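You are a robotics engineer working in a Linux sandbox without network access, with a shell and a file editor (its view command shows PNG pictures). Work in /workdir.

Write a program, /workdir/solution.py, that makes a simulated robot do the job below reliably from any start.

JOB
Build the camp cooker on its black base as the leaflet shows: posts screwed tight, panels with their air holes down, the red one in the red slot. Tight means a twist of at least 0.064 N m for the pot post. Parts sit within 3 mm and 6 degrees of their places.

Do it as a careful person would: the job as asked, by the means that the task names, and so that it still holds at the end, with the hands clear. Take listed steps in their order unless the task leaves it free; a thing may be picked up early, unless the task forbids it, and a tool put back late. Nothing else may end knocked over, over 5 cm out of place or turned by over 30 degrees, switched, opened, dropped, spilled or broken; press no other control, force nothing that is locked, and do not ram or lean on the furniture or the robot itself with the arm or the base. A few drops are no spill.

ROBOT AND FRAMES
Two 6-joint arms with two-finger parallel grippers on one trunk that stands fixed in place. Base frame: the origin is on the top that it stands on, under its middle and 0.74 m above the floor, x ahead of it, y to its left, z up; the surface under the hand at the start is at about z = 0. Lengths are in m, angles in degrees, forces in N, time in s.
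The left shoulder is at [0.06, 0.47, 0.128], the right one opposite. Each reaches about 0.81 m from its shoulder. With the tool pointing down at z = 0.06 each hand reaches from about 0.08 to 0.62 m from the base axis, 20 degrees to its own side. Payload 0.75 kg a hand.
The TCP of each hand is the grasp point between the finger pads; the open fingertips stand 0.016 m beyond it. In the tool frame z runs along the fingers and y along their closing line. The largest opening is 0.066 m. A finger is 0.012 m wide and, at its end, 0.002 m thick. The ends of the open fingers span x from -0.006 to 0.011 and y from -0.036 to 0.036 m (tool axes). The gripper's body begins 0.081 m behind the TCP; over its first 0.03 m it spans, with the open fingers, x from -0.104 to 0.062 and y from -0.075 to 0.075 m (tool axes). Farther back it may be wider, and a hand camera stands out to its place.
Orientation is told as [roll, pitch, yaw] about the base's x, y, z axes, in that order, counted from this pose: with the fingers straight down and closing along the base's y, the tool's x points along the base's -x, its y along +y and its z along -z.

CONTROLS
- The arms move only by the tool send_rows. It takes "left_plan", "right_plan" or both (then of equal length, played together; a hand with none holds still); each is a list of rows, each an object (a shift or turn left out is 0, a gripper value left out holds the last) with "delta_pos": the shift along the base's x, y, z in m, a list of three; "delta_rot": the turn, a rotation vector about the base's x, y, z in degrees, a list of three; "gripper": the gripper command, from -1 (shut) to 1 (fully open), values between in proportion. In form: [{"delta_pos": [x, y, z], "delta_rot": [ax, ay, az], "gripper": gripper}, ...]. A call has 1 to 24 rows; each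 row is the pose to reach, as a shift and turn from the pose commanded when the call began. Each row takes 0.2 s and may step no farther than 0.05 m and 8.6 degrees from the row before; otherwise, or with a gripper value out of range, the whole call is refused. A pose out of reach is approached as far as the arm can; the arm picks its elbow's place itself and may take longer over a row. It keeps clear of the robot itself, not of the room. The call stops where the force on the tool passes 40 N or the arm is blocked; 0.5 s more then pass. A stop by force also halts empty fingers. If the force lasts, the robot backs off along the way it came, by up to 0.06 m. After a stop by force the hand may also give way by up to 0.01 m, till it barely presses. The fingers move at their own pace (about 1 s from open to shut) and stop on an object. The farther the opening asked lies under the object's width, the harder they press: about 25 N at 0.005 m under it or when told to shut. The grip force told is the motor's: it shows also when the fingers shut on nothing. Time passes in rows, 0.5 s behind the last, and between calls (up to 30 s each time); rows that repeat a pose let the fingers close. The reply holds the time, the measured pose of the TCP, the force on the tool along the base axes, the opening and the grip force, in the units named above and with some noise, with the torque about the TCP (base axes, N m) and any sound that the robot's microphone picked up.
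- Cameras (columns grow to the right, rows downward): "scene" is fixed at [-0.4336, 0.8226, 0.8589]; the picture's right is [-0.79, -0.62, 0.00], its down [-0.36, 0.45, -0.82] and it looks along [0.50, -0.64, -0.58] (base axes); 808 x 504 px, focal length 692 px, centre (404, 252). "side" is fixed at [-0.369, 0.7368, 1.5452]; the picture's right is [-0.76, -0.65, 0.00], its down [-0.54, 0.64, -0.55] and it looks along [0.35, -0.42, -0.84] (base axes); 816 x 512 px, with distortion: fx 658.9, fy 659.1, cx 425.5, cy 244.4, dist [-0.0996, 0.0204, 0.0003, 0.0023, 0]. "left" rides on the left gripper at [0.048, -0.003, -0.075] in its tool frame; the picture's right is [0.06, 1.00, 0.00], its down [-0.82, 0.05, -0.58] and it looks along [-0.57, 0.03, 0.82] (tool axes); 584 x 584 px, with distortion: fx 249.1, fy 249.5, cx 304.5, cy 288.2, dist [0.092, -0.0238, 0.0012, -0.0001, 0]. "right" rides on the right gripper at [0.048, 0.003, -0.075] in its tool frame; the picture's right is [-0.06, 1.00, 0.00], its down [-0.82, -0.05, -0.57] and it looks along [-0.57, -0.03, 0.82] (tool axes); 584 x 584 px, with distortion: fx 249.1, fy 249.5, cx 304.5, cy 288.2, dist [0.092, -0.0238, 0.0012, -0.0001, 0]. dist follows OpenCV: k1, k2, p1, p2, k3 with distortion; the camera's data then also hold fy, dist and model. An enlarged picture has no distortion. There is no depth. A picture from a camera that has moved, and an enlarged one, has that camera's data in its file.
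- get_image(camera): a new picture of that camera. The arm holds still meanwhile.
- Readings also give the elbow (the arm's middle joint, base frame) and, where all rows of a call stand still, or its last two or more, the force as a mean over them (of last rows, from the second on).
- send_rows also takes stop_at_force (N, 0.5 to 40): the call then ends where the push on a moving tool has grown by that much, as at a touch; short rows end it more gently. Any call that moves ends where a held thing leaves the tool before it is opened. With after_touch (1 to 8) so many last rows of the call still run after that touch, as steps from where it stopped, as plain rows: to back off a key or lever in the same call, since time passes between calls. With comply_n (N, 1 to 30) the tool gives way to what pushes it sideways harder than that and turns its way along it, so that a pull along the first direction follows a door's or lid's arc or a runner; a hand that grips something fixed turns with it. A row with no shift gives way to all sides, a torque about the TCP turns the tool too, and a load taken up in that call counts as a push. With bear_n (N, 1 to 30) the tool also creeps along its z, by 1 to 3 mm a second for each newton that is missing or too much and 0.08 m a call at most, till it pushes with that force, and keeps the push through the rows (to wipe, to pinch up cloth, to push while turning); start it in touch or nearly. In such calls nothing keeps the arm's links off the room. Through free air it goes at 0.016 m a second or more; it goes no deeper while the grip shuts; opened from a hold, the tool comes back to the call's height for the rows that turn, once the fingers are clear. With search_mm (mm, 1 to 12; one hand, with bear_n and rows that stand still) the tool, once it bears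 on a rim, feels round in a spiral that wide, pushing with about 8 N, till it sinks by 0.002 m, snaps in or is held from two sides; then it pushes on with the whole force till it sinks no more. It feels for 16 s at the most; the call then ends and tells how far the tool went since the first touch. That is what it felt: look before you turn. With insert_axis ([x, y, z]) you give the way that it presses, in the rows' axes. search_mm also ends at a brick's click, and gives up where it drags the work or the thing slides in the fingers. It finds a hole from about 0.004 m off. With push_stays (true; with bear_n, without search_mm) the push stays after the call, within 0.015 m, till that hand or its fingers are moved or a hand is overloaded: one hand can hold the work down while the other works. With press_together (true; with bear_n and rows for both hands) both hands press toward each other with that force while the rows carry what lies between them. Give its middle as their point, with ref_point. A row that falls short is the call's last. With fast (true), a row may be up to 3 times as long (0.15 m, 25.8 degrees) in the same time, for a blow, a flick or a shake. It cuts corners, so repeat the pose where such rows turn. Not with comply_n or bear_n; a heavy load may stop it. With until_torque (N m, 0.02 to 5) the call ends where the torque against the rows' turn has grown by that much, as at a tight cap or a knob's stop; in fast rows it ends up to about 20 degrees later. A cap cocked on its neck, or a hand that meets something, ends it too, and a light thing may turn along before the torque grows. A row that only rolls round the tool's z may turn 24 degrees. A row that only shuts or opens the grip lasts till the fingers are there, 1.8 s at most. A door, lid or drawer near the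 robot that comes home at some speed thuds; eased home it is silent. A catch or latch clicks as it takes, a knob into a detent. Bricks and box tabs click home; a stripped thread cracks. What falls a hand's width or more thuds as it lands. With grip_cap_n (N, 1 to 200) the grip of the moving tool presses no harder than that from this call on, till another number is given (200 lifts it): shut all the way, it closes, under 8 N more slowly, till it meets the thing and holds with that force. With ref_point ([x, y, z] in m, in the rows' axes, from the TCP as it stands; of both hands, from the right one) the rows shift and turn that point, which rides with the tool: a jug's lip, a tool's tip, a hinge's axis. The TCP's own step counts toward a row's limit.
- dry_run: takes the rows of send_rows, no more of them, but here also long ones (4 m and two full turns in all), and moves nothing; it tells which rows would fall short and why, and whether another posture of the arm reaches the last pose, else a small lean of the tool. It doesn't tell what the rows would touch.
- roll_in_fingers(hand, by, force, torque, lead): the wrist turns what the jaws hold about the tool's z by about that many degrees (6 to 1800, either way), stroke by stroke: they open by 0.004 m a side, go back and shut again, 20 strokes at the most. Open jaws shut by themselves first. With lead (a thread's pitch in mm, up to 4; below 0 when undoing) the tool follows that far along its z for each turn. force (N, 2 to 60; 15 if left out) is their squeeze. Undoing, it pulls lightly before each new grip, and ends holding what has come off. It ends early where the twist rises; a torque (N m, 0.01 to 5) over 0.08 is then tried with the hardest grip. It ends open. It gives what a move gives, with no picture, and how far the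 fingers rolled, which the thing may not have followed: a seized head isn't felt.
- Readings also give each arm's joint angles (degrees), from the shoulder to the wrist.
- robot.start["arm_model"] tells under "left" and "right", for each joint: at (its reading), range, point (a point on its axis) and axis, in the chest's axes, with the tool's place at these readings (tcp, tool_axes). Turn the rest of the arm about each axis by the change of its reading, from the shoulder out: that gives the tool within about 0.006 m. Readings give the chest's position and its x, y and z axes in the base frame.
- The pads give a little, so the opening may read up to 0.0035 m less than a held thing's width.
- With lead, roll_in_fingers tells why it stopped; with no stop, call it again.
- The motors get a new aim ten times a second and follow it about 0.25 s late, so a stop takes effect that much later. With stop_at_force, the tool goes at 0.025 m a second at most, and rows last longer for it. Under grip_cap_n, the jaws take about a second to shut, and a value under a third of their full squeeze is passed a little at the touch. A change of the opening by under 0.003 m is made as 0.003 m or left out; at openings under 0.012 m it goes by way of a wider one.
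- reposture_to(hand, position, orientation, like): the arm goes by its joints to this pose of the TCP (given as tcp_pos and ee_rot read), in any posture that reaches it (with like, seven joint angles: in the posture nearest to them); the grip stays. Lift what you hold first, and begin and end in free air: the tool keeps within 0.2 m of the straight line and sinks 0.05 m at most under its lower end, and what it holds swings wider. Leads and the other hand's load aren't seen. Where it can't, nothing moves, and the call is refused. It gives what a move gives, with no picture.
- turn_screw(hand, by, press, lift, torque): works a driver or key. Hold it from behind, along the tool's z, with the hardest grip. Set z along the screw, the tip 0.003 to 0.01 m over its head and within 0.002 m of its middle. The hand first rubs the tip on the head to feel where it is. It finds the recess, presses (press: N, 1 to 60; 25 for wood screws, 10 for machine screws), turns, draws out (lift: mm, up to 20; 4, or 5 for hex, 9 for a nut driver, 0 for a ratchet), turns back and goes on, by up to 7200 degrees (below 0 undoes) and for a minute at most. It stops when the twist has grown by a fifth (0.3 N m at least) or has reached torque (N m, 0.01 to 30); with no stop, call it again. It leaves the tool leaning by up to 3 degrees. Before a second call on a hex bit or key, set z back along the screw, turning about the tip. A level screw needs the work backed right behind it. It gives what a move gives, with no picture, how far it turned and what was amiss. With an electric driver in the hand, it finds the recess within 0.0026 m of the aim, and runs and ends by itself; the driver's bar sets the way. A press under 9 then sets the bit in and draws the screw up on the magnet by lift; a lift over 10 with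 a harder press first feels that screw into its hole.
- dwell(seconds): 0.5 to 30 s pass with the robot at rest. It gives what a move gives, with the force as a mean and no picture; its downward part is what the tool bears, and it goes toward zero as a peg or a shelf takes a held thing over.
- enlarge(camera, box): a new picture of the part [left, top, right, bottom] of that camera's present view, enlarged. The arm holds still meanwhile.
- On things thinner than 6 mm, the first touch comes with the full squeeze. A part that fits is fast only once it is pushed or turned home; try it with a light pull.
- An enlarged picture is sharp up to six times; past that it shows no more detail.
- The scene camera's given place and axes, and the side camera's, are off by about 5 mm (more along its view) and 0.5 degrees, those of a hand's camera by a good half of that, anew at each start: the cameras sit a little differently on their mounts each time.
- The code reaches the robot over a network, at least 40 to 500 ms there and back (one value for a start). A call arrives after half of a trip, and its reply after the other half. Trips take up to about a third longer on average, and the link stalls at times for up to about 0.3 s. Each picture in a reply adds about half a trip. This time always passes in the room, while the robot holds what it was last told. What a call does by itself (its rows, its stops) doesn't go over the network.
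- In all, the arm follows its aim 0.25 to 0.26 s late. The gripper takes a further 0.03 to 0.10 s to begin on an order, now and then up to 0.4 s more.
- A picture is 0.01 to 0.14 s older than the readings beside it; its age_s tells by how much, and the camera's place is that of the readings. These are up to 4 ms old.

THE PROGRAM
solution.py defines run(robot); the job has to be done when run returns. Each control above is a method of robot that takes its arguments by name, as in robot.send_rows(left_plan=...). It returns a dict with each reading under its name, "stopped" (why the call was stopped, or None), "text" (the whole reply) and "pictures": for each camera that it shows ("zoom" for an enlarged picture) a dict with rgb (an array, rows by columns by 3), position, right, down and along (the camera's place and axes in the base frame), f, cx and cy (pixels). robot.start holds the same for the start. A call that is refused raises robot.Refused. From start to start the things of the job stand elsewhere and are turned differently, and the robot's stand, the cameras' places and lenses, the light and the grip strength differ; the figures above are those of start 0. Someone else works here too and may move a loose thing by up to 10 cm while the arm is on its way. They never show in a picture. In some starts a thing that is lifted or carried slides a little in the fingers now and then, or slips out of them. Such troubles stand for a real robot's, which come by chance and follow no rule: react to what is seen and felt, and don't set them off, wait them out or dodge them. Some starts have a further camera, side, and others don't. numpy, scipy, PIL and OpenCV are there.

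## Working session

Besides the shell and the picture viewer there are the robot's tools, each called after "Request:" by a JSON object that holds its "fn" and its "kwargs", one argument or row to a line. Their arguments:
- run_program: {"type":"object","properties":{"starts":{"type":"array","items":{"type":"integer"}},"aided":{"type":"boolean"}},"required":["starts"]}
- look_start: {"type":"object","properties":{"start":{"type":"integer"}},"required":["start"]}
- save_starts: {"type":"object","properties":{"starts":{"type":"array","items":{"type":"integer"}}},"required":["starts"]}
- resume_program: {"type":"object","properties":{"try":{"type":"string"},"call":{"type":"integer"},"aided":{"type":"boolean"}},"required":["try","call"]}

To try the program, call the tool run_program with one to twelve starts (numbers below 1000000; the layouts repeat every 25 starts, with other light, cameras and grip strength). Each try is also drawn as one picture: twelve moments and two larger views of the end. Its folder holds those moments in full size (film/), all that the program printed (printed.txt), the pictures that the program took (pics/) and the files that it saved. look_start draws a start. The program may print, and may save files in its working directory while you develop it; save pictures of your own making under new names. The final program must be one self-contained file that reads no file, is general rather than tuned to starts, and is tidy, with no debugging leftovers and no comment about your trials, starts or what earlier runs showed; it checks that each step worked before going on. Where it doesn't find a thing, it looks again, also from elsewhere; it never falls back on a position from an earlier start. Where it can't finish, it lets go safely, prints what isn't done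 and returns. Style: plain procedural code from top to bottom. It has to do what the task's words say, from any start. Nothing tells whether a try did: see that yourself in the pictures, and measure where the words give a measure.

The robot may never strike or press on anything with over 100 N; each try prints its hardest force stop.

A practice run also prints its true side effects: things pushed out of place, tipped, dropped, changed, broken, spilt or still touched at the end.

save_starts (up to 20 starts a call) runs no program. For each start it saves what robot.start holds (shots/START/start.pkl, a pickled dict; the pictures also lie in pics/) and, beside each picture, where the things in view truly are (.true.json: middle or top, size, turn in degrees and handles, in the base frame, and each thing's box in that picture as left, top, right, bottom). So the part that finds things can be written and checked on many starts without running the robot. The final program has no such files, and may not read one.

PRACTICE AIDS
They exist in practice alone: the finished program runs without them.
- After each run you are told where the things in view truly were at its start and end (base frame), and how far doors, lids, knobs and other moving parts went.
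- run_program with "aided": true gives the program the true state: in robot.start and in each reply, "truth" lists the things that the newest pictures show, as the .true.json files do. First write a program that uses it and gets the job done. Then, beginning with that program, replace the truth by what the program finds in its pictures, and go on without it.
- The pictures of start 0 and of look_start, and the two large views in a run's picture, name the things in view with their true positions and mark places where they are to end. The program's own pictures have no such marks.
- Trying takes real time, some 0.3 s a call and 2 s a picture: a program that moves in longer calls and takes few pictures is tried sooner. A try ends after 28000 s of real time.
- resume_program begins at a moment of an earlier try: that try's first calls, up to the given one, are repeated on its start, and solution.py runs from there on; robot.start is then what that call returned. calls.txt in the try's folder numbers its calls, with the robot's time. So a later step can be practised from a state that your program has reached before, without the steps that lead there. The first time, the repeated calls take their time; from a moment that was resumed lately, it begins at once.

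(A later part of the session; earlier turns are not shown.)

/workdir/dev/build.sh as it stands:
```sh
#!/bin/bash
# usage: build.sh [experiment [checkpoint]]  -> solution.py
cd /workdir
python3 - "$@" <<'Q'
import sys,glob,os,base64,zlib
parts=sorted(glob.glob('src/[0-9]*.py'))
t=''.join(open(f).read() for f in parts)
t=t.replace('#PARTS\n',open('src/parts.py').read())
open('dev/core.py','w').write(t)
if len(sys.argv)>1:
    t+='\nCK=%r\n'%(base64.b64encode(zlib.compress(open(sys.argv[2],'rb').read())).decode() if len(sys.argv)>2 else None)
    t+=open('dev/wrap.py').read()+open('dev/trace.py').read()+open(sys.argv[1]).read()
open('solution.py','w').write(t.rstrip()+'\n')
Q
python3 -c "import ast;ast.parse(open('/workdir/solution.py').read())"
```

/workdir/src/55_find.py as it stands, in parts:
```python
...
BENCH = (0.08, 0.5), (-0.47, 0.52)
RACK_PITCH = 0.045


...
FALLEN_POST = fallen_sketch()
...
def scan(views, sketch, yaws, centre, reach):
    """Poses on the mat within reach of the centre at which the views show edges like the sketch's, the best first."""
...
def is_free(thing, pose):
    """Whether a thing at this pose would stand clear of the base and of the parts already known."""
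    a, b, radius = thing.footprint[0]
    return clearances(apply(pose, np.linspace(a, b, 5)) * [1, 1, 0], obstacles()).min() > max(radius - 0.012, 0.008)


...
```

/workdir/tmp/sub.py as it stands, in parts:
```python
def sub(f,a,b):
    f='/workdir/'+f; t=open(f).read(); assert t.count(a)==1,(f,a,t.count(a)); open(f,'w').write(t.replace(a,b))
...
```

```bash
cd /workdir && cat src/50_plan.py && cat src/60_move.py
```

```text
# ---------------------------------------------------------------- grips


def pinch(point, heading=0.0, lean=0.0):
    """The tool's pose that has the middle of its pads on the point (millimetres, degrees)."""
    return hand_pose(np.array(point) * MM, heading * DEG, lean * DEG) @ shift(*-PAD)


def handling(thing, turns, grips, footprint, width, clear, entry, slack=4.0, leeway=2.5, squeeze=200):
    """How a kind of part is handled; lengths are in millimetres.

    turns: in how many turns about its axis it looks the same.
    grips: (tool pose, cost) in its frame.
    footprint: upright bars (end, end, radius, top) that enclose it.
    width, clear: the opening that holds it, and the one that passes round it.
    entry: how far above its seat it first meets it.
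    slack, leeway: how far beside its seat it may be let go, and how far it may stay.
    """
    vars(thing).update(turns=turns, grips=grips, width=width * MM, clear=clear * MM, entry=entry * MM, slack=slack * MM,
                       leeway=leeway * MM, squeeze=squeeze, top=footprint[0][3] * MM,
                       height=max(bar[3] for bar in footprint) * MM,
                       footprint=[(np.r_[a, top] * MM, np.r_[b, top] * MM, r * MM) for a, b, r, top in footprint])


def disc(radius, top):
    return (0, 0), (0, 0), radius, top


def leaning(z, leans, offsets=(0,)):
    return [(pinch((x, 0, z), 0, lean), 0.06 * abs(lean) + 0.1 * abs(x)) for lean in leans for x in offsets]


def wall_grips(radius, z, azimuths, leans):
    return [(spin(azimuth * DEG) @ pinch((radius, 0, z), heading, lean), 0.08 * abs(lean))
            for azimuth in azimuths for heading in (90, -90) for lean in leans]


def facing_handle(grips):
    """Makes a grip on the pot the dearer the farther it has the camera from the handle, which shows its turn."""
    return [(grip, cost + 40 * norm((apply(grip, CAMERA) - POT.handle[1])[:2])) for grip, cost in grips]


TABS = [(*apply(spin(k * DEG), [(52, -9, 0), (52, 9, 0)])[:, :2], 1.5, 22) for k in (60, 180, 300)]
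POT_BARS = [disc(41, 70), ((-41, 0), (-66, 0), 3, 62)]
POT_BY_HANDLE = SimpleNamespace(**vars(POT))
handling(POST, 24, leaning(56, (0, 10, 16, 22, 30)), [disc(7.5, 70), disc(3, 83)],
         width=14.5, clear=36, entry=5.5)
handling(PAN, 72, wall_grips(33, 11.5, [0], (-5, 0, 5)), [disc(34, 16)],
         width=1.3, clear=18, entry=4.5, slack=2.2)
handling(STOVE, 24, leaning(23, (-18, -12, 0, 12, 18)), [disc(29.5, 44)],
         width=58, clear=66, entry=14, slack=1.4, leeway=1.5, squeeze=12)
handling(COVER, 24, leaning(11, (0, 10, 20)), [disc(18.5, 2), disc(6, 17)],
         width=12, clear=26, entry=5, slack=1.8, leeway=2.1)
handling(RING, 3, wall_grips(51.8, 13.5, [60], (-12, 0, 12)), [disc(56, 4)] + TABS,
         width=2.6, clear=18, entry=13.5)
handling(TALL_PANEL, 2, leaning(77, (0, 10, 20, 30)), [((-37, 0), (37, 0), 1.2, 85)],
         width=2, clear=22, entry=12)
handling(RED_PANEL, 2, leaning(40, (0, 10, 20, 30), (0, -10, -20)), [((-37, 0), (37, 0), 1.2, 45)],
         width=2, clear=18, entry=8)
handling(POT, 1, facing_handle(wall_grips(40.3, 58, range(-120, 121, 30), (-12, 0, 12))), POT_BARS,
         width=1.5, clear=20, entry=19, slack=1.2, leeway=1.5)
handling(POT_BY_HANDLE, 1, leaning(55, (10, 20, 30), [-60]), POT_BARS,
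         width=5.6, clear=24, entry=0)
handling(LID, 24, leaning(23, (-25, 0, 15, 20, 25, 35)), [disc(43, 12), disc(9, 30)],
         width=17, clear=36, entry=8, slack=1.6, leeway=1.9)
# A post that has fallen over is gripped so far aslant that the hand, too, stays above the mat when it stands it up.
FALLEN_GRIPS = [(pinch((-2 * np.sign(lean), 0, z), 0, lean), 0.3 * (abs(lean) - 55) + 0.2 * abs(z - 56))
                for lean in (-62, -55, 55, 65) for z in (48, 56, 63)]
BASE.footprint = [(np.array([0, 0, 0.011]), np.array([0, 0, 0.011]), 0.1)] + [
    (*apply(spin(k * 60 * DEG), [(SLOT_RADIUS, -0.037, 0.022), (SLOT_RADIUS, 0.037, 0.022)]), 0.006) for k in range(6)]


def hand_points(opening):
    """Points all over the fingers, the gripper's body and its camera, in the tool's frame."""
    levels = np.array([(16.6, -1.5, 9, 2), (0, -7, 12, 8), (-20, -15, 17, 19), (-40, -23, 22, 27), (-48, -26, 30, 28),
                       (-60, -29, 33, 29)]) * MM
    points = []
    for z in np.linspace(levels[-1, 0], levels[0, 0], 14):
        low, high, thick = (np.interp(-z, -levels[:, 0], levels[:, k]) for k in (1, 2, 3))
        points += [(x, side * (opening / 2 + y), z) for x in np.linspace(low, high, 7) for y in np.linspace(0, thick, 4)
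                   for side in (1, -1)]
    camera = [CAMERA + (x, y, 0.003) for x in (-0.015, 0, 0.015) for y in (-0.018, 0, 0.018)]
    return np.r_[points, BODY, camera]


def obstacles(but=None):
    """The upright bars that enclose the known parts, the held one and this one left out."""
    placed = [(part.thing, pose_of(part)) for part in cell.parts
              if part is not but and part.pose is not None and part.carrier in (None, "base")]
    placed.append((BASE, cell.base))
    return [(apply(pose, a), apply(pose, b), r) for thing, pose in placed for a, b, r in thing.footprint]


def clearances(points, bars):
    """How near the points come to the robot's trunk and to each bar."""
    rooms = [norm(points[:, :2], axis=1).min() - TRUNK]
    for a, b, radius in bars:
        along, offsets = (b - a)[:2], points[:, :2] - a[:2]
        offsets = offsets - np.clip(offsets @ along / (along @ along + 1e-12), 0, 1)[:, None] * along
        rooms.append(np.maximum(np.hypot(*offsets.T) - radius, points[:, 2] - max(a[2], b[2])).min())
    return np.array(rooms)


def awkwardness(arm, tool, points, bars):
    """The cost of a pose: a stretched or folded arm, little room, a grip that has just failed, a far-turned wrist."""
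    wrist = apply(tool, [0, 0, -0.2]) + [0, 0, 0.035] - arm.shoulder
    folded = max(0.0, 0.24 - norm(wrist), 0.14 - shoulder_room(arm, tool))
    stretch = max(0.0, norm(wrist) - 0.572) / 0.01 + folded / 0.02
    if stretch > 3.5 or apply(tool, BODY)[:, 2].min() < MAT + 0.012:
        return np.inf
    crowding = np.exp(np.minimum(-clearances(apply(tool, points), bars) / 0.004, 4)).sum()
    repeats = sum(np.exp(-norm(gap(tool, snag) / spread(30, 35)) ** 2) for snag in cell.snags)
    turned = abs(wrap(bearing(-tool[:3, 0]) - bearing(wrist))) / np.pi
    return stretch ** 2 + 12 * crowding + 4 * repeats + turned + 20 * abs(tool[2, 1])


def clear_of(thing, grip):
    """How far above the grip the fingertips are clear of the part."""
    return max(0.03, thing.height + 0.014 - apply(grip, [0, 0, TIP])[2])


def best_turn(arm, thing, pose, grip, points, bars):
    """Among the turns in which the thing looks the same, the pose that suits the grip best, and its cost."""
    bars = [bar for bar in bars if norm((bar[0] - pose[:3, 3])[:2]) < 0.16 + bar[2]]
    poses = [pose @ spin(2 * np.pi * k / thing.turns) for k in range(thing.turns)]
    costs = [awkwardness(arm, option @ grip, points, bars) for option in poses]
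    lifts = np.eye(4), shift(z=clear_of(thing, grip) + 0.005)
    for k in np.argsort(costs)[:12]:
        if costs[k] < np.inf and all(posture(arm, lift @ poses[k] @ grip) is not None for lift in lifts):
            return poses[k], costs[k]
    return pose, np.inf


def mat_behind(part):
    """Where a part lies on the bare top, the raised mat may begin right behind it."""
    x, y, z = pose_of(part)[:3, 3]
    middle = np.array([x + 0.6 * part.thing.footprint[0][2] + 1.0, y, MAT])
    return [(middle, middle, 1.0)] if z < MAT / 2 else []


def plan_move(part, seat):
    """The arm and grip that take the part from where it is to the seat (base frame), or None."""
    thing, bars, plans = part.thing, obstacles(but=part), []
    taking, leaving = hand_points(thing.clear), hand_points(min(thing.width + 0.008, WIDEST))
    for arm in cell.arms:
        for grip, cost in FALLEN_GRIPS if tilt_of(pose_of(part)) > 45 * DEG else thing.grips:
            start, first = best_turn(arm, thing, pose_of(part), grip, taking, bars + mat_behind(part))
            if first < np.inf:
                end, second = best_turn(arm, thing, cell.base @ seat, grip, leaving, bars)
                cost = cost + first + second
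                plans.append(SimpleNamespace(arm=arm, grip=grip, start=start, seat=inv(cell.base) @ end, cost=cost))
    return min((plan for plan in plans if plan.cost < np.inf), key=lambda plan: plan.cost, default=None)


def plan_wedge(part, seat):
    """The arm and the grip, by the fingertips and a little askew, for the top of a panel that stands in its slot."""
    bars, points, plans = obstacles(but=part), hand_points(part.thing.clear), []
    for lean, bank, x in itertools.product(range(-30, 31, 10), range(-16, 17, 8), (0, -20)):
        grip = hand_pose((x * MM, 0, part.thing.top - 0.002), 6 * DEG, lean * DEG, bank * DEG) @ shift(*-PAD)
        for arm in cell.arms:
            pose, cost = best_turn(arm, part.thing, cell.base @ seat, grip, points, bars)
            cost += 0.06 * abs(lean) + 0.05 * abs(bank) + 0.1 * abs(x)
            plans.append(SimpleNamespace(arm=arm, grip=grip, start=pose, seat=inv(cell.base) @ pose, cost=cost))
    if min(plan.cost for plan in plans) == np.inf:
        raise Trouble("no hand can reach the %s in its slot" % part.thing.name)
    return min(plans, key=lambda plan: plan.cost)


def aloft(arm, tool):
    """The pose raised till the hand and what it holds pass over everything."""
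    points = [apply(part.pose, part.thing.points * [1, 1, 0]) for part in cell.parts if part.carrier == arm.hand]
    points = apply(tool, np.concatenate(points + [BODY, [(0, 0, TIP)]]))
    lowest = points[points[:, 2].argmin()]
    tops = [max(a[2], b[2]) for a, b, _ in obstacles()] if cell.base is not None else []
    rise = max(0.0, max(tops + [MAT + TALL_PANEL.height]) + 0.02 - lowest[2])
    raised = shift(z=rise) @ tool
    return raised if posture(arm, raised) is not None else within_reach(arm, raised, lowest + [0, 0, rise], elbow=22)


def carry(arm, goal):
    """Goes up, across and down to the goal."""
    here = true_tool(arm)
    if norm(gap(here, goal)[:2]) < 0.015 and norm(gap(here, goal)[3:]) < 20 * DEG:
        return travel(arm, goal)
    ends = (aloft(arm, here), here), (aloft(arm, goal), goal)
    travel(arm, *[above for above, end in ends if above[2, 3] > end[2, 3] + 0.003], goal)


def park(arm):
    side = np.sign(arm.shoulder[1])
    carry(arm, hand_pose((0.30, 0.36 * side, 0.22), -side * 30 * DEG))


def take_turn(arm):
    """Gets the other arm out of this one's way."""
    for other in cell.arms:
        if other is not arm and true_tool(other)[1, 3] * np.sign(other.shoulder[1]) < 0.3:
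            park(other)


# ---------------------------------------------------------------- taking and putting


def sight_base(arm):
    """Notes where the base is now; it slides a little when it is worked on."""
    view, doubt = look(arm, base_outline(), margin=4), spread(2, 2, 1, 0.3, 0.3, 1)
    near = fit_pose([view], BASE, cell.base, doubt, reaches=(5, 3, 2, 2))
    for span, tries, share, count in ((spread(4, 4, 0.5, 0, 0, 3), 800, 0.55, 25),
                                      (spread(40, 40, 0.5, 0, 0, 15), 15000, 0.75, 60)):
        guess = search_pose([view], BASE, cell.base, span, 2, tries)
        fit = fit_pose([view], BASE, guess, doubt, reaches=(5, 3, 2, 2))
        fit = fit if fit.share > near.share + 0.1 else near
        if fit.share > share and fit.count > count:
            cell.base = shift(*fit.pose[:3, 3]) @ spin(bearing(fit.pose[:3, 0]))
            return


def sight_standing(arm, thing, pose, off, views, least=0.55):
    """Adds a close view of a part that should stand within so many millimetres of the pose. Gives its pose, or None."""
    views.append(look(arm, apply(pose, thing.points), margin=25))
    pivot, doubt, prior = shift(z=thing.top), loose_doubt(thing), None
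    if thing.turns != 2:
        yaw = {1: 18 + off, 3: 4 + 2 * off}.get(thing.turns, 0)
        span = spread(off + 4, off + 4, 3 * len(views), 2 + off / 2, 2 + off / 2, yaw)
    elif len(views) > 1:
        span = spread(off + 3, off + 8, 7, 8, 10, 2 + off)
    else:
        pivot, span = shift(z=0.005), spread(3 + 1.5 * off, 1.5 * off, 0, 8, 0, 1 + off)
        doubt, prior = span + spread(0.3, 0.15), pose
    best = SimpleNamespace(pose=pose, share=0.0)

    def search(middle, scope, blur, tries):
        if best.share >= 0.8:
            return best
        guess = search_pose(views, thing, middle, scope, blur, tries, pivot)
        return max(best, fit_pose(views, thing, guess, doubt, (6, 4, 3, 2), prior, pivot), key=lambda fit: fit.share)
    for blur in (2, 3, 1.5):
        best = search(pose, span, blur, 6000)
    for blur in (3, 2) if thing.turns != 2 else ():
        best = search(pose, span * [1, 1, 3, 3, 3, 1], blur, 18000)
        best = search(best.pose, spread(2, 2, 4, 5, 5, 0) + span * [0, 0, 0, 0, 0, 0.25], blur / 2, 6000)
    if thing is POT and (handle_blues(views, best.pose) - 0.05).clip(-0.05, 0.05).sum() < 0:
        return None
    return best.pose if best.share > (least if prior is None else max(least, 0.66)) else None


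def step_aside(arm, target):
    """Moves the camera to see the target from another side."""
    ahead, now = bearing(target - arm.shoulder), bearing(-true_tool(arm)[:3, 0])
    heading = ahead - np.copysign(60 * DEG, wrap(now - ahead))
    carry(arm, aloft(arm, within_reach(arm, viewpoint(target, heading, 0.16, 10 * DEG), target)))


def check_grip(arm, thing):
    if cell.reading[arm.hand + "_finger_force"] < 3:
        take_reading(cell.robot.dwell(seconds=1.5))
    if not max(EMPTY, thing.width - 0.005) < arm.opening < thing.width + 0.003:
        raise Lost("the %s is not in the fingers" % thing.name)


def sight_held(arm, part):
    """Notes how the part sits in the fingers, where it may slide (a panel in its plane). Tells whether it showed."""
    thing = part.thing
    check_grip(arm, thing)
    view = look(arm, apply(pose_of(part), thing.points))
    pose, pivot = view.tool @ part.pose, inv(part.pose) @ shift(*PAD)
    play = spread(1, 0.4, 1, 0.3, 2, 0.5) if thing.turns == 2 else spread(1.5, 1, 1.5, 3, 3, 2)
    best = fit_pose([view], thing, pose, play, (5, 4, 3, 2), pivot=pivot)
    margin, good = (0.025, 0.96) if thing.turns == 2 else (0.08, 0.85)
    for k, scales in enumerate(([3, 2, 3, 1, 2, 1], [5, 2, 9, 2, 8, 2], [9, 2, 16, 4, 10, 2])):
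        if best.share < good - 0.05 * k:
            guess = search_pose([view], thing, pose, play * scales, 1.5, 5000 * 2 ** k, pivot)
            fit = fit_pose([view], thing, guess, play * scales, (4, 3, 2), pose, pivot)
            best = fit if fit.share > max(0.65 + 0.05 * k, best.share + margin) else best
    if best.share > 0.5:
        slip = untwist(inv(pose @ pivot) @ best.pose @ pivot) * ([1, 0, 1, 0, 1, 0] if thing.turns == 2 else 1)
        part.pose = shift(*PAD) @ twist(slip) @ inv(pivot)
    return best.share > 0.5


def hover(plan, thing, pose):
    """Brings the open hand over a part at this pose."""
    take_turn(plan.arm)
    set_opening(plan.arm, thing.clear)
    carry(plan.arm, shift(z=clear_of(thing, plan.grip)) @ pose @ plan.grip)


def half_way(pose, panel):
    """Where the fingers meet a leaning panel: stood up about its middle, but left as it is within its own plane."""
    middle = shift(z=0.55 * panel.top)
    return righted(pose @ middle, unit([0, 0, 1] - pose[2, 0] * pose[:3, 0])) @ inv(middle)


def grasp(plan, part):
    """Sights the part from close by, gets the fingers round it and shuts them."""
    arm, thing, pose = plan.arm, part.thing, plan.start
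    lift = shift(z=clear_of(thing, plan.grip))
    hover(plan, thing, pose)
    for _ in range(3):
        pose = sight_standing(arm, thing, pose, 4, [])
        if pose is None:
            raise Lost("the %s is not where it was" % thing.name)
        part.pose, part.carrier = pose, None
        goal = (half_way(pose, thing) if thing.turns == 2 else pose) @ plan.grip
        if norm(gap(true_tool(arm), goal)[:2]) < 0.005:
            break
        carry(arm, lift @ goal)
    blocked = not creep(arm, goal, learn=0.5) or (gap(goal, true_tool(arm))[2] > 0.0035 and arm.force[2] > 10)
    if not blocked:
        settle(arm, goal)
    if blocked or norm(apply(inv(true_tool(arm)) @ goal, PAD) - PAD) > 0.005:
        creep(arm, lift @ goal)
        raise Trouble("the fingers did not get round the %s" % thing.name)
    set_opening(arm, 0, grip_cap_n=thing.squeeze)
    part.plan, plan.start, plan.gripped = plan, part.pose, true_tool(arm)
    x, _, z = apply(inv(plan.gripped) @ goal, PAD) - PAD
    part.pose, part.carrier = shift(x, 0, z) @ inv(plan.grip), arm.hand
    check_grip(arm, thing)


def take(plan, part):
    """Grips the part and lifts it clear."""
    grasp(plan, part)
    creep(plan.arm, shift(z=0.03) @ plan.gripped, pace=0.008)
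    sight_held(plan.arm, part)


def off_seat(thing, pose, seat):
    """How far beside and above its seat a part is: a panel by its foot, a round part by its rim."""
    mark = [0, 0, 0.005 if thing.turns == 2 else thing.top]
    offset = apply(pose, mark) - apply(seat, mark)
    return norm(offset[:2]), offset[2]


def put(plan, part):
    """Sets the held part into its seat. Where it lands on a rim it is lifted and tried again, a little to one side."""
    arm, thing = plan.arm, part.thing

    def goal(z, aside=(0, 0)):
        return shift(*aside, z) @ cell.base @ plan.seat @ inv(part.pose)
    height, blocked = thing.entry + 0.005, 0
    carry(arm, goal(thing.entry + 0.016))
    for attempt in range(10):
        sight_base(arm)
        if not (sight_held(arm, part) or sight_held(arm, part)):
            raise Trouble("the %s does not show in the fingers" % thing.name)
        aside = 0.0007 * max(0, blocked - 1) ** 0.5 * spin(2.4 * blocked)[:2, 0]
        creep(arm, goal(height, aside), learn=0.6)
        settle(arm, goal(height, aside), part.pose[:3, 3], 1.3 * MM, 2)
        if thing.entry > 0.01 and height > thing.entry:
            creep(arm, goal(thing.entry - 0.007, aside), learn=0)
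        if off_seat(thing, pose_of(part), cell.base @ plan.seat)[1] < thing.entry - 0.002 or thing.entry < 0.01:
            creep(arm, goal(-0.002, aside), learn=0)
            short = off_seat(thing, pose_of(part), cell.base @ plan.seat)[1]
            if 1.2 * MM < short < max(0.0034, 0.5 * thing.entry):
                creep(arm, goal(-0.002 - short, aside), learn=0)
        sight_held(arm, part)
        beside, above = off_seat(thing, pose_of(part), cell.base @ plan.seat)
        if above > max(0.0034, 0.3 * thing.entry) or beside > thing.slack + 0.002:
            blocked, height = blocked + 1, thing.entry + 0.005
        elif beside > thing.slack + 0.1 * MM * attempt:
            height = 0.005
        else:
            return
        creep(arm, goal(height + 0.003, aside), learn=0.6)
    raise Trouble("the %s did not go into its seat" % thing.name)


def release(plan, part):
    """Takes the push off, opens the fingers and draws them away."""
    arm, thing = plan.arm, part.thing
    seated = true_tool(arm)
    creep(arm, shift(z=0.001) @ seated, learn=0)
    risen = gap(seated, true_tool(arm))[2]
    if risen > 2.5 * MM:
        creep(arm, shift(z=0.001 - risen) @ seated, learn=0)
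    here = true_tool(arm)
    part.pose, part.carrier = inv(cell.base) @ pose_of(part), "base"
    set_opening(arm, min(WIDEST, thing.width + 0.012))
    creep(arm, shift(z=clear_of(thing, plan.grip)) @ here, pace=0.008)


def slide(plan, part):
    """Slides a part back into its seat without lifting it."""
    grasp(plan, part)
    goal = cell.base @ plan.seat @ inv(part.pose)
    creep(plan.arm, goal, learn=0.5)
    settle(plan.arm, goal, part.pose[:3, 3], 0.8 * MM)
    release(plan, part)


def sits_well(part, seat):
    """Whether the part is in its seat; a panel may still lean there."""
    thing = part.thing
    beside, above = off_seat(thing, part.pose, seat)
    turned = abs(wrap(bearing(part.pose[:3, 0]) - bearing(seat[:3, 0]), 2 * np.pi / thing.turns)) * (thing.turns < 6)
    upright = tilt_of(part.pose) < (8 if thing.turns == 2 else 5) * DEG
    return beside < min(part.leeway, 2.7 * MM) and abs(above) < 2.3 * MM and turned < 3.5 * DEG and upright


def is_seated(arm, part, seat):
    """Sights the part on the base and tells whether it sits as it should; in doubt it looks from a second side too."""
    thing, views, top = part.thing, [], shift(z=part.thing.top)
    expected = seat if thing.turns == 2 else righted(inv(cell.base) @ pose_of(part) @ top) @ inv(top)
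    for off in (0, 6):
        if views:
            step_aside(arm, apply(cell.base @ expected, [0, 0, thing.top]))
        sight_base(arm)
        pose = sight_standing(arm, thing, cell.base @ expected, off, views)
        if pose is not None:
            part.pose, part.carrier = inv(cell.base) @ pose, "base"
            if sits_well(part, seat):
                return True
    if pose is None:
        raise Lost("the %s does not show in its seat" % thing.name)
    return False


def stands_firm(part, seat, within):
    """Whether a panel is upright in its slot; a tall one only stays so if it also sits there corner to corner."""
    lean = apply(inv(seat) @ part.pose, [0, 0, part.thing.top])[1]
    askew = abs(wrap(bearing(part.pose[:3, 0]) - bearing(seat[:3, 0]), np.pi))
    return abs(lean) < min(within, 0.05 * part.thing.top) and (askew > 0.3 * DEG or part.thing is RED_PANEL)


def wedge(part, seat):
    """Stands a panel upright: it is loose in its slot, so its top is pinched askew and let go till it stays."""
    thing = part.thing
    plan = plan_wedge(part, seat)
    arm, top = plan.arm, [0, 0, thing.top]
    take_turn(arm)
    set_opening(arm, thing.clear)
    astride = shift(*(apply(part.pose, top) - apply(seat, top)) / 2) @ plan.seat @ plan.grip
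    carry(arm, shift(z=0.025) @ cell.base @ astride)
    sight_base(arm)
    creep(arm, cell.base @ astride, learn=0.5)
    against = np.zeros(3)
    for attempt in range(14):
        settle(arm, cell.base @ shift(*against) @ plan.seat @ plan.grip, PAD, 0.9 * MM, 4)
        set_opening(arm, 0, grip_cap_n=thing.squeeze)
        set_opening(arm, thing.clear)
        sight_base(arm)
        pose = sight_standing(arm, thing, cell.base @ seat, 0, [])
        if pose is None:
            break
        part.pose = inv(cell.base) @ pose
        if stands_firm(part, seat, min(1.4 + 0.2 * attempt, 2.8) * MM):
            break
        upward = unit(apply(seat, top) - apply(part.pose, top)) * [1, 1, 0]
        against = np.clip(against + 0.5 * MM * upward, -3 * MM, 3 * MM)
    creep(arm, shift(z=0.03) @ true_tool(arm), pace=0.008)
    return arm


def stand_panel(part, seat):
    """Sees to it that a panel in its slot stands upright. Tells whether it does."""
    for _ in range(3):
        if not stands_firm(part, seat, 2.8 * MM) and not is_seated(wedge(part, seat), part, seat):
            return False
    return stands_firm(part, seat, 2.8 * MM)


# ---------------------------------------------------------------- screwing

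STROKE = 310 * DEG


def screwing_grip(arm, part, roll):
    """The hand upright on the post, its wrist rolled so far clockwise from the middle."""
    spot = np.r_[apply(cell.base, part.seat[:3, 3])[:2], cell.base[2, 3] + PLATE + 0.058]
    joints = posture(arm, hand_pose(spot, bearing(spot - arm.shoulder)) @ shift(*-PAD), elbow=16)
    if joints is None:
        raise Trouble("the %s hand cannot reach the post" % arm.hand)
    return hand_pose(spot, bearing(spot - arm.shoulder)) @ spin(roll - joints[5] * arm.clockwise) @ shift(*-PAD)


def roll_to(arm, part, roll, step=22 * DEG, **options):
    """Rolls the hand round the post. Tells whether it got there."""
    first, path = arm.joints[5] * arm.clockwise, [arm.joints]
    for angle in np.linspace(first, roll, int(abs(roll - first) / step) + 2)[1:]:
        path.append(solve_joints(arm, screwing_grip(arm, part, angle), path[-1]))
    return send_path(arm, path[1:], 0.5 * ("until_torque" not in options), fast=step > 8 * DEG, **options)


def grip_post(arm, part, roll):
    """Opens, rolls back and takes the post anew in the middle of the pads."""
    set_opening(arm, 0.03)
    roll_to(arm, part, roll)
    sight_base(arm)
    settle(arm, screwing_grip(arm, part, roll), PAD, 1.5 * MM, 2)
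    set_opening(arm, 0, grip_cap_n=POST.squeeze)
    check_grip(arm, POST)


def over_post(arm, part, roll):
    grip = screwing_grip(arm, part, roll)
    return within_reach(arm, shift(z=0.048) @ grip, apply(shift(z=0.048) @ grip, PAD), elbow=24)


def screw(part):
    """Screws a post that stands on its stud down, stroke by stroke, till the fingers slip on it."""
    spot = pose_of(part)[:3, 3]
    arm = min(cell.arms, key=lambda arm: norm(arm.shoulder + arm.unknowns[:3] - spot))
    take_turn(arm)
    set_opening(arm, 0.03)
    carry(arm, over_post(arm, part, 0))
    if not (is_seated(arm, part, part.seat) or sits_well(part, shift(z=-THREAD) @ part.seat)):
        raise Trouble("the post does not stand on its stud")
    carry(arm, over_post(arm, part, 0))
    creep(arm, screwing_grip(arm, part, 0))
    tight = False
    for _ in range(12):
        grip_post(arm, part, -STROKE / 2)
        if roll_to(arm, part, STROKE / 2, until_torque=0.08):
            continue
        grip_post(arm, part, -25 * DEG)
        roll_to(arm, part, 25 * DEG, 5 * DEG, until_torque=0.25)
        tight = cell.reading[arm.hand + "_moment"][2] > 0.09 and arm.opening > POST.width - 0.0015
        if tight:
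            break
    set_opening(arm, 0.03)
    creep(arm, over_post(arm, part, arm.joints[5] * arm.clockwise), pace=0.008)
    part.pose = shift(z=-THREAD) @ part.seat
    if not (tight and is_seated(arm, part, shift(z=-THREAD) @ part.seat)):
        raise Trouble("the post did not get tight")
```

```bash
cd /workdir && diff -ru keep/src_045 src | grep -v '^Only' | head -300; cat dev/x6.py; cat tmp/lyfind.py; cat tmp/fallchk.py
```

```text
diff -ru keep/src_045/50_plan.py src/50_plan.py
--- keep/src_045/50_plan.py	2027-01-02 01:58:34.187413718 +0000
+++ src/50_plan.py	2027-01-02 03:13:09.599212271 +0000
@@ -63,6 +63,9 @@
          width=5.6, clear=24, entry=0)
 handling(LID, 24, leaning(23, (-25, 0, 15, 20, 25, 35)), [disc(43, 12), disc(9, 30)],
          width=17, clear=36, entry=8, slack=1.6, leeway=1.9)
+# A post that has fallen over is gripped so far aslant that the hand, too, stays above the mat when it stands it up.
+FALLEN_GRIPS = [(pinch((-2 * np.sign(lean), 0, z), 0, lean), 0.3 * (abs(lean) - 55) + 0.2 * abs(z - 56))
+                for lean in (-62, -55, 55, 65) for z in (48, 56, 63)]
 BASE.footprint = [(np.array([0, 0, 0.011]), np.array([0, 0, 0.011]), 0.1)] + [
     (*apply(spin(k * 60 * DEG), [(SLOT_RADIUS, -0.037, 0.022), (SLOT_RADIUS, 0.037, 0.022)]), 0.006) for k in range(6)]
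 
@@ -103,11 +106,12 @@
     wrist = apply(tool, [0, 0, -0.2]) + [0, 0, 0.035] - arm.shoulder
     folded = max(0.0, 0.24 - norm(wrist), 0.14 - shoulder_room(arm, tool))
     stretch = max(0.0, norm(wrist) - 0.572) / 0.01 + folded / 0.02
-    if stretch > 3.5:
+    if stretch > 3.5 or apply(tool, BODY)[:, 2].min() < MAT + 0.012:
         return np.inf
     crowding = np.exp(np.minimum(-clearances(apply(tool, points), bars) / 0.004, 4)).sum()
     repeats = sum(np.exp(-norm(gap(tool, snag) / spread(30, 35)) ** 2) for snag in cell.snags)
-    return stretch ** 2 + 12 * crowding + 4 * repeats + abs(wrap(bearing(-tool[:3, 0]) - bearing(wrist))) / np.pi
+    turned = abs(wrap(bearing(-tool[:3, 0]) - bearing(wrist))) / np.pi
+    return stretch ** 2 + 12 * crowding + 4 * repeats + turned + 20 * abs(tool[2, 1])
 
 
 def clear_of(thing, grip):
@@ -139,7 +143,7 @@
     thing, bars, plans = part.thing, obstacles(but=part), []
     taking, leaving = hand_points(thing.clear), hand_points(min(thing.width + 0.008, WIDEST))
     for arm in cell.arms:
-        for grip, cost in thing.grips:
+        for grip, cost in FALLEN_GRIPS if tilt_of(pose_of(part)) > 45 * DEG else thing.grips:
             start, first = best_turn(arm, thing, pose_of(part), grip, taking, bars + mat_behind(part))
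             if first < np.inf:
                 end, second = best_turn(arm, thing, cell.base @ seat, grip, leaving, bars)
@@ -155,7 +159,7 @@
         grip = hand_pose((x * MM, 0, part.thing.top - 0.002), 6 * DEG, lean * DEG, bank * DEG) @ shift(*-PAD)
         for arm in cell.arms:
             pose, cost = best_turn(arm, part.thing, cell.base @ seat, grip, points, bars)
-            cost += 0.06 * abs(lean) + 0.4 * abs(bank) + 0.1 * abs(x)
+            cost += 0.06 * abs(lean) + 0.05 * abs(bank) + 0.1 * abs(x)
             plans.append(SimpleNamespace(arm=arm, grip=grip, start=pose, seat=inv(cell.base) @ pose, cost=cost))
     if min(plan.cost for plan in plans) == np.inf:
         raise Trouble("no hand can reach the %s in its slot" % part.thing.name)
@@ -165,7 +169,7 @@
 def aloft(arm, tool):
     """The pose raised till the hand and what it holds pass over everything."""
     points = [apply(part.pose, part.thing.points * [1, 1, 0]) for part in cell.parts if part.carrier == arm.hand]
-    points = apply(tool, np.concatenate(points + [[(0, 0, TIP)]]))
+    points = apply(tool, np.concatenate(points + [BODY, [(0, 0, TIP)]]))
     lowest = points[points[:, 2].argmin()]
     tops = [max(a[2], b[2]) for a, b, _ in obstacles()] if cell.base is not None else []
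     rise = max(0.0, max(tops + [MAT + TALL_PANEL.height]) + 0.02 - lowest[2])
diff -ru keep/src_045/55_find.py src/55_find.py
--- keep/src_045/55_find.py	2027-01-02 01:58:34.187494608 +0000
+++ src/55_find.py	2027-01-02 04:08:17.796818653 +0000
@@ -12,6 +12,15 @@
     return shape(panel.name, edges)
 
 
+def fallen_sketch():
+    """A post that lies along x, from above: its outline, brighter within."""
+    corners = np.array([(-40, 0, 7.5), (-40, 7.4, 7.5), (30, 7.4, 7.5), (30, 3, 7.5), (40, 3, 7.5), (43, 0, 7.5)]) * MM
+    return shape("fallen post", [line(a * [1, side, 1], b * [1, side, 1], count, -side)
+                                 for a, b, count in zip(corners, corners[1:], (5, 12, 3, 6, 2)) for side in (1, -1)])
+
+
+FALLEN_POST = fallen_sketch()
+LYING = shift(-0.04, 0, 0.0075) @ frame(turn([0, 90 * DEG, 0]))
 SKETCHES = {"tall panel": panel_sketch(TALL_PANEL, 1, 0.003), "red panel": panel_sketch(RED_PANEL, 0, 0.002)}
 
 
@@ -21,14 +30,14 @@
     return sorted(views, key=lambda view: norm(view.camera[:3, 3] - point))[:count]
 
 
-def scan(views, thing, centre, reach):
-    """Upright poses within reach of the centre at which the views show edges like the thing's, the best first."""
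-    sketch, side, found = SKETCHES.get(thing.name, thing), 0.048, []
+def scan(views, sketch, yaws, centre, reach):
+    """Poses on the mat within reach of the centre at which the views show edges like the sketch's, the best first."""
+    side, found = 0.048, []
     grid = np.array([(x, y, 0) for x in np.arange(0, side, 0.004) for y in np.arange(0, side, 0.004)])
     for corner in [(x, y, MAT) for x in np.arange(*BENCH[0], side) for y in np.arange(*BENCH[1], side)]:
         middle = corner + grid.mean(0)
         near = nearest_views(views, middle, 4) if norm((middle - centre)[:2]) < reach else []
-        for yaw in np.arange(0, 180, 10) * DEG if thing.turns == 2 else [0.0]:
+        for yaw in np.radians(yaws):
             poses, merit = np.tile(spin(yaw), (len(grid), 1, 1)), np.zeros(len(grid))
             poses[:, :3, 3] = corner + grid
             for view in near:
@@ -40,7 +49,7 @@
 
 def likeness(views, thing, pose):
     """How well the views bear the pose out, from 0 to 1."""
-    if thing.turns == 2:
+    if thing.name.endswith("panel"):
         top_edge = apply(pose, line((-0.03, 0, thing.top - 0.002), (0.03, 0, thing.top - 0.002), 15)[:, :3])
         if (max(redness(view, top_edge) for view in views) > 0.4) != (thing is RED_PANEL):
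             return 0.0
@@ -97,7 +106,8 @@
     if not missing:
         return
     centre, reach = (np.zeros(3), 1.0) if last is None else (last[:3, 3], 0.17)
-    rough, examined = scan(views, thing, centre, reach), {}
+    yaws = range(0, 180, 10) if thing.turns == 2 else [0]
+    rough, examined = scan(views, SKETCHES.get(thing.name, thing), yaws, centre, reach), {}
     for part in missing:
         chosen = []
         for pose in rough:
@@ -116,6 +126,32 @@
         part.pose, part.carrier = pose, None
 
 
+def yellowness(view):
+    """The view with only the yellowness of its picture, in which brass stands out from the mat."""
+    _, green, blue = view.image.transpose(2, 0, 1)
+    image = np.dstack([255 * (green - blue) / (green + blue + 20)] * 3)
+    return SimpleNamespace(**{**vars(view), "image": image, "slopes": {}})
+
+
+def find_fallen(views, last):
+    """The pose of a post that lies on its side, or None; with a last pose, only round that."""
+    views, found = [yellowness(view) for view in views], []
+    centre, reach = (np.zeros(3), 0.6) if last is None else (last[:3, 3], 0.17)
+    for rough in scan(views, FALLEN_POST, range(0, 360, 8), centre, reach)[:6]:
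+        near = nearest_views(views, rough[:3, 3], 3)
+        for pose in rough, rough @ shift(-0.01) @ spin(np.pi):
+            pose = search_pose(near, FALLEN_POST, pose, spread(12, 4, 9, 0, 6, 6), 1.3, 3000)
+            found.append((likeness(near, FALLEN_POST, pose), pose @ LYING))
+    merit, pose = max(found, key=lambda entry: entry[0], default=(0, None))
+    return pose if merit > 0.45 else None
+
+
+def find_again(views, part, last=None):
+    """Looks for one part in new views; a post may have fallen over."""
+    part.pose = find_fallen(views, last) if part.thing is POST else None
+    find(views, part.thing, last)
+
+
 def look_down(arm, spot, swing=0.0):
     """A wide picture of the mat round the spot."""
     target = np.r_[spot[:2], MAT]
@@ -139,10 +175,10 @@
         arm = min(cell.arms, key=lambda arm: norm(arm.shoulder - spot))
         take_turn(arm)
         set_opening(arm, WIDEST)
-        find([look_down(arm, spot, swing * DEG) for swing in (-40, 0, 40)], part.thing, last)
+        find_again([look_down(arm, spot, swing * DEG) for swing in (-40, 0, 40)], part, last)
     for swing in (25, -25):
         if part.pose is None:
-            find([view for arm in cell.arms for view in survey(arm, swing * DEG)], part.thing)
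+            find_again([view for arm in cell.arms for view in survey(arm, swing * DEG)], part)
     if part.pose is None:
         raise Trouble("the %s was not found" % part.thing.name)
 
ALL=list(STEPS); _attempt=attempt; _run=run
def attempt(name,action,*a):
    print('==',name,now())
    def act(*a):
        try: action(*a)
        except Exception as e: say('FAILED',name,now(),repr(e)); traceback.print_exc(file=TR); raise
    ok=_attempt(name,act,*a); k=[s[0] for s in ALL].index(name)+1 if name in [s[0] for s in ALL] else 0
    if ok and k==3 and any(p.pose is None for p in cell.parts): say('missing',[p.thing.name for p in cell.parts if p.pose is None])
    if ok and k>=3: checkpoint('%02d'%k,step=k)
    if ok and k==len(ALL): say('finished',now())
    return ok
def body(robot):
    if CK:
        m=restore(robot); k=m['step'] if 'step' in m else min(m['k']+3,len(ALL)-1); STEPS[:]=ALL[k:]; globals()['start_up']=lambda robot: None
    _run(robot)
def run(robot): dev_run(robot,body)
_take=take; DROPPED=[]
def take(plan,part):
    _take(plan,part)
    if part.thing is POST and not any(p is part for p in DROPPED):
        DROPPED.append(part); arm=plan.arm
        rng=np.random.default_rng(int(abs(cell.base[0,3])*1e7)+len(DROPPED))
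        for _ in range(50):
            a=rng.uniform(0,2*np.pi); T=true_tool(arm); c=apply(T,PAD)
            goal=shift(*c)@frame(turn(np.array([np.cos(a),np.sin(a),0])*13*DEG))@shift(*-c)@T
            if has_room(arm,solve_joints(arm,goal,arm.joints),16): break
        creep(arm,goal); set_opening(arm,0.04); take_reading(cell.robot.dwell(seconds=2))
        say('   DROP',now(),'toward',round(a/DEG-90))
        raise Lost('dropped')
_lf=look_for
def look_for(part,last=None):
    try: _lf(part,last)
    finally: say('   truth',[t for t in truth('pot post') if t[2]>3])
def body(robot):
    k=0
    if CK: m=restore(robot); k=m['step']; globals()['start_up']=lambda robot: None
    STEPS[:]=ALL[k:6]
    _run(robot)
import sys,re,time,glob; sys.path.insert(0,'/workdir/dev')
from off import *
EX=[]; _e=core.likeness
def ex(v,t,p):
    r=_e(v,t,p); EX.append((r,p@LYING)); return r
core.likeness=ex
for p in sorted(sum([glob.glob(f'/workdir/runs/{r}*/trace.txt') for r in sys.argv[1:]],[])):
    run=p.split('/')[-2]; d=loadrun(run); t=open(p,errors='ignore').read(); seen=set()
    for m in re.finditer(r' look_for post c(\d+) t\d+ \[(.*?)\]',t):
        c=int(m.group(1)); last=shift(*np.array(m.group(2).split(),float)/1e3)
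        V=[v for v in d['views'].values() if v['call']>c]
        for tag,W,L in (('near',V[:3],last),('all',V[3:11],None)):
            if tag=='all' and (len(W)<8 or any(n=='post' and q is None for n,q in W[-1]['parts'])==False): continue
            views=[loadview(run,v) for v in W]; part=[q for q in cell.parts if q.thing is POST and q.pose is None][0]
            known=[q.pose[:2,3] for q in cell.parts if q.thing is POST and q.pose is not None]
            T=[x for v in W for x in v['truth'] if x['name']=='pot post' and (x['tilt']>20 or min(norm(k-x['centre'][:2]) for k in known)>0.012)][-1:]
            key=(tag,tuple(T[0]['centre']) if T else None)
            if key in seen: continue
            seen.add(key); EX.clear(); t0=time.time(); part.pose=find_fallen(views,L)
            print(run[-3:],c,tag,'truth',[(x['centre'],x['yaw'],x['tilt']) for x in T],'%.0fs'%(time.time()-t0))
            EX.sort(key=lambda e:-e[0])
            for mer,P in EX[:1]+[e for e in EX if e[1][:3,2]@EX[0][1][:3,2]<0.5][:1]: print('     %.2f'%mer,apply(P,[0,0,.0415])*1e3,'dir %.0f tilt %.0f'%(bearing(P[:3,2])/DEG,tilt_of(P)/DEG),'<<' if part.pose is not None and np.allclose(P,part.pose) else '')
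import sys; sys.path.insert(0,'/workdir/dev')
from planchk import *
rng=np.random.default_rng(1)
LY=shift(z=0.00745)@frame(turn([0,90*DEG,0]))@shift(z=-0.04)
for k in sys.argv[1:]:
  for i in range(3):
    for n in range(8):
        setup(k); posts=sorted([p for p in cell.parts if p.thing is POST],key=lambda p:p.pose[1,3])
        for p,a in zip(posts[:i],(-120,0)): p.pose,p.carrier=stud(a),'base'
        part=posts[i]; c=part.pose[:3,3]; part.pose=None
        while True:
            yaw=rng.uniform(-np.pi,np.pi); P=shift(c[0]+.04*np.cos(yaw)+rng.normal()*.015,c[1]+.04*np.sin(yaw)+rng.normal()*.015,MAT)@spin(yaw)@LY
            if clearances(apply(P,line((0,0,0),(0,0,.083),8)[:,:3]),obstacles()).min()>.008: break
        part.pose=P; pl=plan_move(part,stud((-120,0,120)[i]))
        if pl is None: print(k,i,P[:2,3],round(yaw/DEG),'NONE'); continue
        print(k,i,P[:2,3],'%4d'%round(yaw/DEG),f'{pl.arm.hand:5s} lean {np.sign(pl.grip[0,2])*55:3.0f} cost {pl.cost:5.1f} pick',describe(pl.arm,pl.start@pl.grip,POST,POST.clear,part),'| put',describe(pl.arm,cell.base@pl.seat@pl.grip,POST,.0225,part))
```

```bash
cd /workdir/tmp && cat sub.py && cat > ed1.py <<'EOF'
from sub import *
sub('src/55_find.py','''def likeness(views, thing, pose):''','''def leading(poses, apart, admitted):
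    """The first six of the admitted poses that lie so far apart."""
    chosen = []
    for pose in poses:
        if len(chosen) < 6 and all(norm((pose - other)[:2, 3]) > apart for other in chosen) and admitted(pose):
            chosen.append(pose)
    return chosen


def likeness(views, thing, pose):''')
sub('src/55_find.py','''        chosen = []
        for pose in rough:
            apart = len(chosen) < 6 and all(norm((pose - other)[:2, 3]) > 0.025 for other in chosen)
            if apart and is_free(thing, pose):
                chosen.append(pose)
''','''        chosen = leading(rough, 0.025, lambda pose: is_free(thing, pose))
''')
sub('src/55_find.py','''    for rough in scan(views, FALLEN_POST, range(0, 360, 8), centre, reach)[:6]:
''','''    poses = scan(views, FALLEN_POST, range(0, 360, 8), centre, reach)
    for rough in leading(poses, 0.012, lambda pose: pose[0, 3] < LEAFLET_EDGE):
''')
sub('src/55_find.py','''RACK_PITCH = 0.045
''','''LEAFLET_EDGE = 0.46
RACK_PITCH = 0.045
''')
EOF
python3 ed1.py && cd .. && dev/build.sh dev/x6.py && time python3 tmp/lyfind.py 046
```

```text
def sub(f,a,b):
    f='/workdir/'+f; t=open(f).read(); assert t.count(a)==1,(f,a,t.count(a)); open(f,'w').write(t.replace(a,b))
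def between(f,a,b,new):
    f='/workdir/'+f; t=open(f).read(); i=t.index(a); j=t.index(b,i) if b else len(t); open(f,'w').write(t[:i]+new+t[j:])
100 147 near truth [([0.295, 0.097, 0.017], -155.0, 90)] 6s
     0.63 [294.05  97.86  19.18] dir -66 tilt 85 <<
     0.49 [294.47  98.11  17.83] dir 110 tilt 88 
100 147 all truth [([0.295, 0.097, 0.017], -155.0, 90)] 24s
     0.60 [294.21  97.51  17.36] dir -66 tilt 91 <<
     0.45 [294.27  98.72  19.27] dir 110 tilt 89 
100 255 near truth [([0.251, 0.202, 0.051], -87.0, 0)] 6s
     0.29 [399.85 279.57   9.75] dir -4 tilt 88 
     0.22 [409.33 276.17   5.37] dir 180 tilt 87 
101 88 near truth [([0.219, 0.055, 0.017], -154.0, 90)] 6s
     0.57 [219.01  63.13  24.65] dir -63 tilt 92 <<
     0.45 [218.26  64.54  22.17] dir 112 tilt 88 
101 151 near truth [([-0.045, 0.191, 0.008], 173.0, 90)] 6s
     0.27 [393.97 246.72   9.7 ] dir -1 tilt 93 
     0.20 [389.92 157.41  29.43] dir -178 tilt 96 
101 151 all truth [([-0.045, 0.191, 0.008], 173.0, 90)] 24s
     0.20 [260.54 -47.62  22.27] dir 89 tilt 94 
     0.19 [259.18 -47.19  26.07] dir -89 tilt 82 
104 87 near truth [([0.265, 0.174, 0.017], 41.0, 90)] 6s
     0.61 [255.98 180.39  19.58] dir 132 tilt 87 <<
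     0.42 [264.55 170.94  16.29] dir -48 tilt 93 
104 87 all truth [([0.265, 0.174, 0.017], 41.0, 90)] 24s
     0.52 [256.46 181.02  15.46] dir 130 tilt 90 <<
     0.38 [255.57 180.07  18.58] dir -55 tilt 86 
105 89 near truth [([0.26, 0.168, 0.016], 144.0, 90)] 6s
     0.62 [260.2  170.43  21.14] dir 55 tilt 89 <<
     0.43 [260.09 169.51  21.77] dir -120 tilt 88 
105 89 all truth [([0.26, 0.168, 0.016], 144.0, 90)] 25s
     0.58 [260.34 171.3   15.8 ] dir 54 tilt 89 <<
     0.40 [253.26 161.99  10.85] dir -126 tilt 98 
105 252 near truth [([0.256, 0.165, 0.017], 145.0, 90)] 6s
     0.59 [257.06 169.23  24.67] dir 55 tilt 96 <<
     0.48 [256.09 167.83  21.48] dir -119 tilt 87 
105 272 all truth [([0.256, 0.165, 0.017], 145.0, 90)] 21s
     0.43 [256.06 169.07  19.54] dir 55 tilt 90 
     0.33 [248.82 158.56  17.67] dir -125 tilt 94 
105 608 near truth [([0.219, 0.244, 0.017], 63.0, 90)] 6s
     0.63 [218.93 247.1   21.32] dir 153 tilt 86 <<
     0.45 [220.   246.81  20.89] dir -22 tilt 93 
real	2m46.402s
user	2m42.392s
sys	0m1.112s
```

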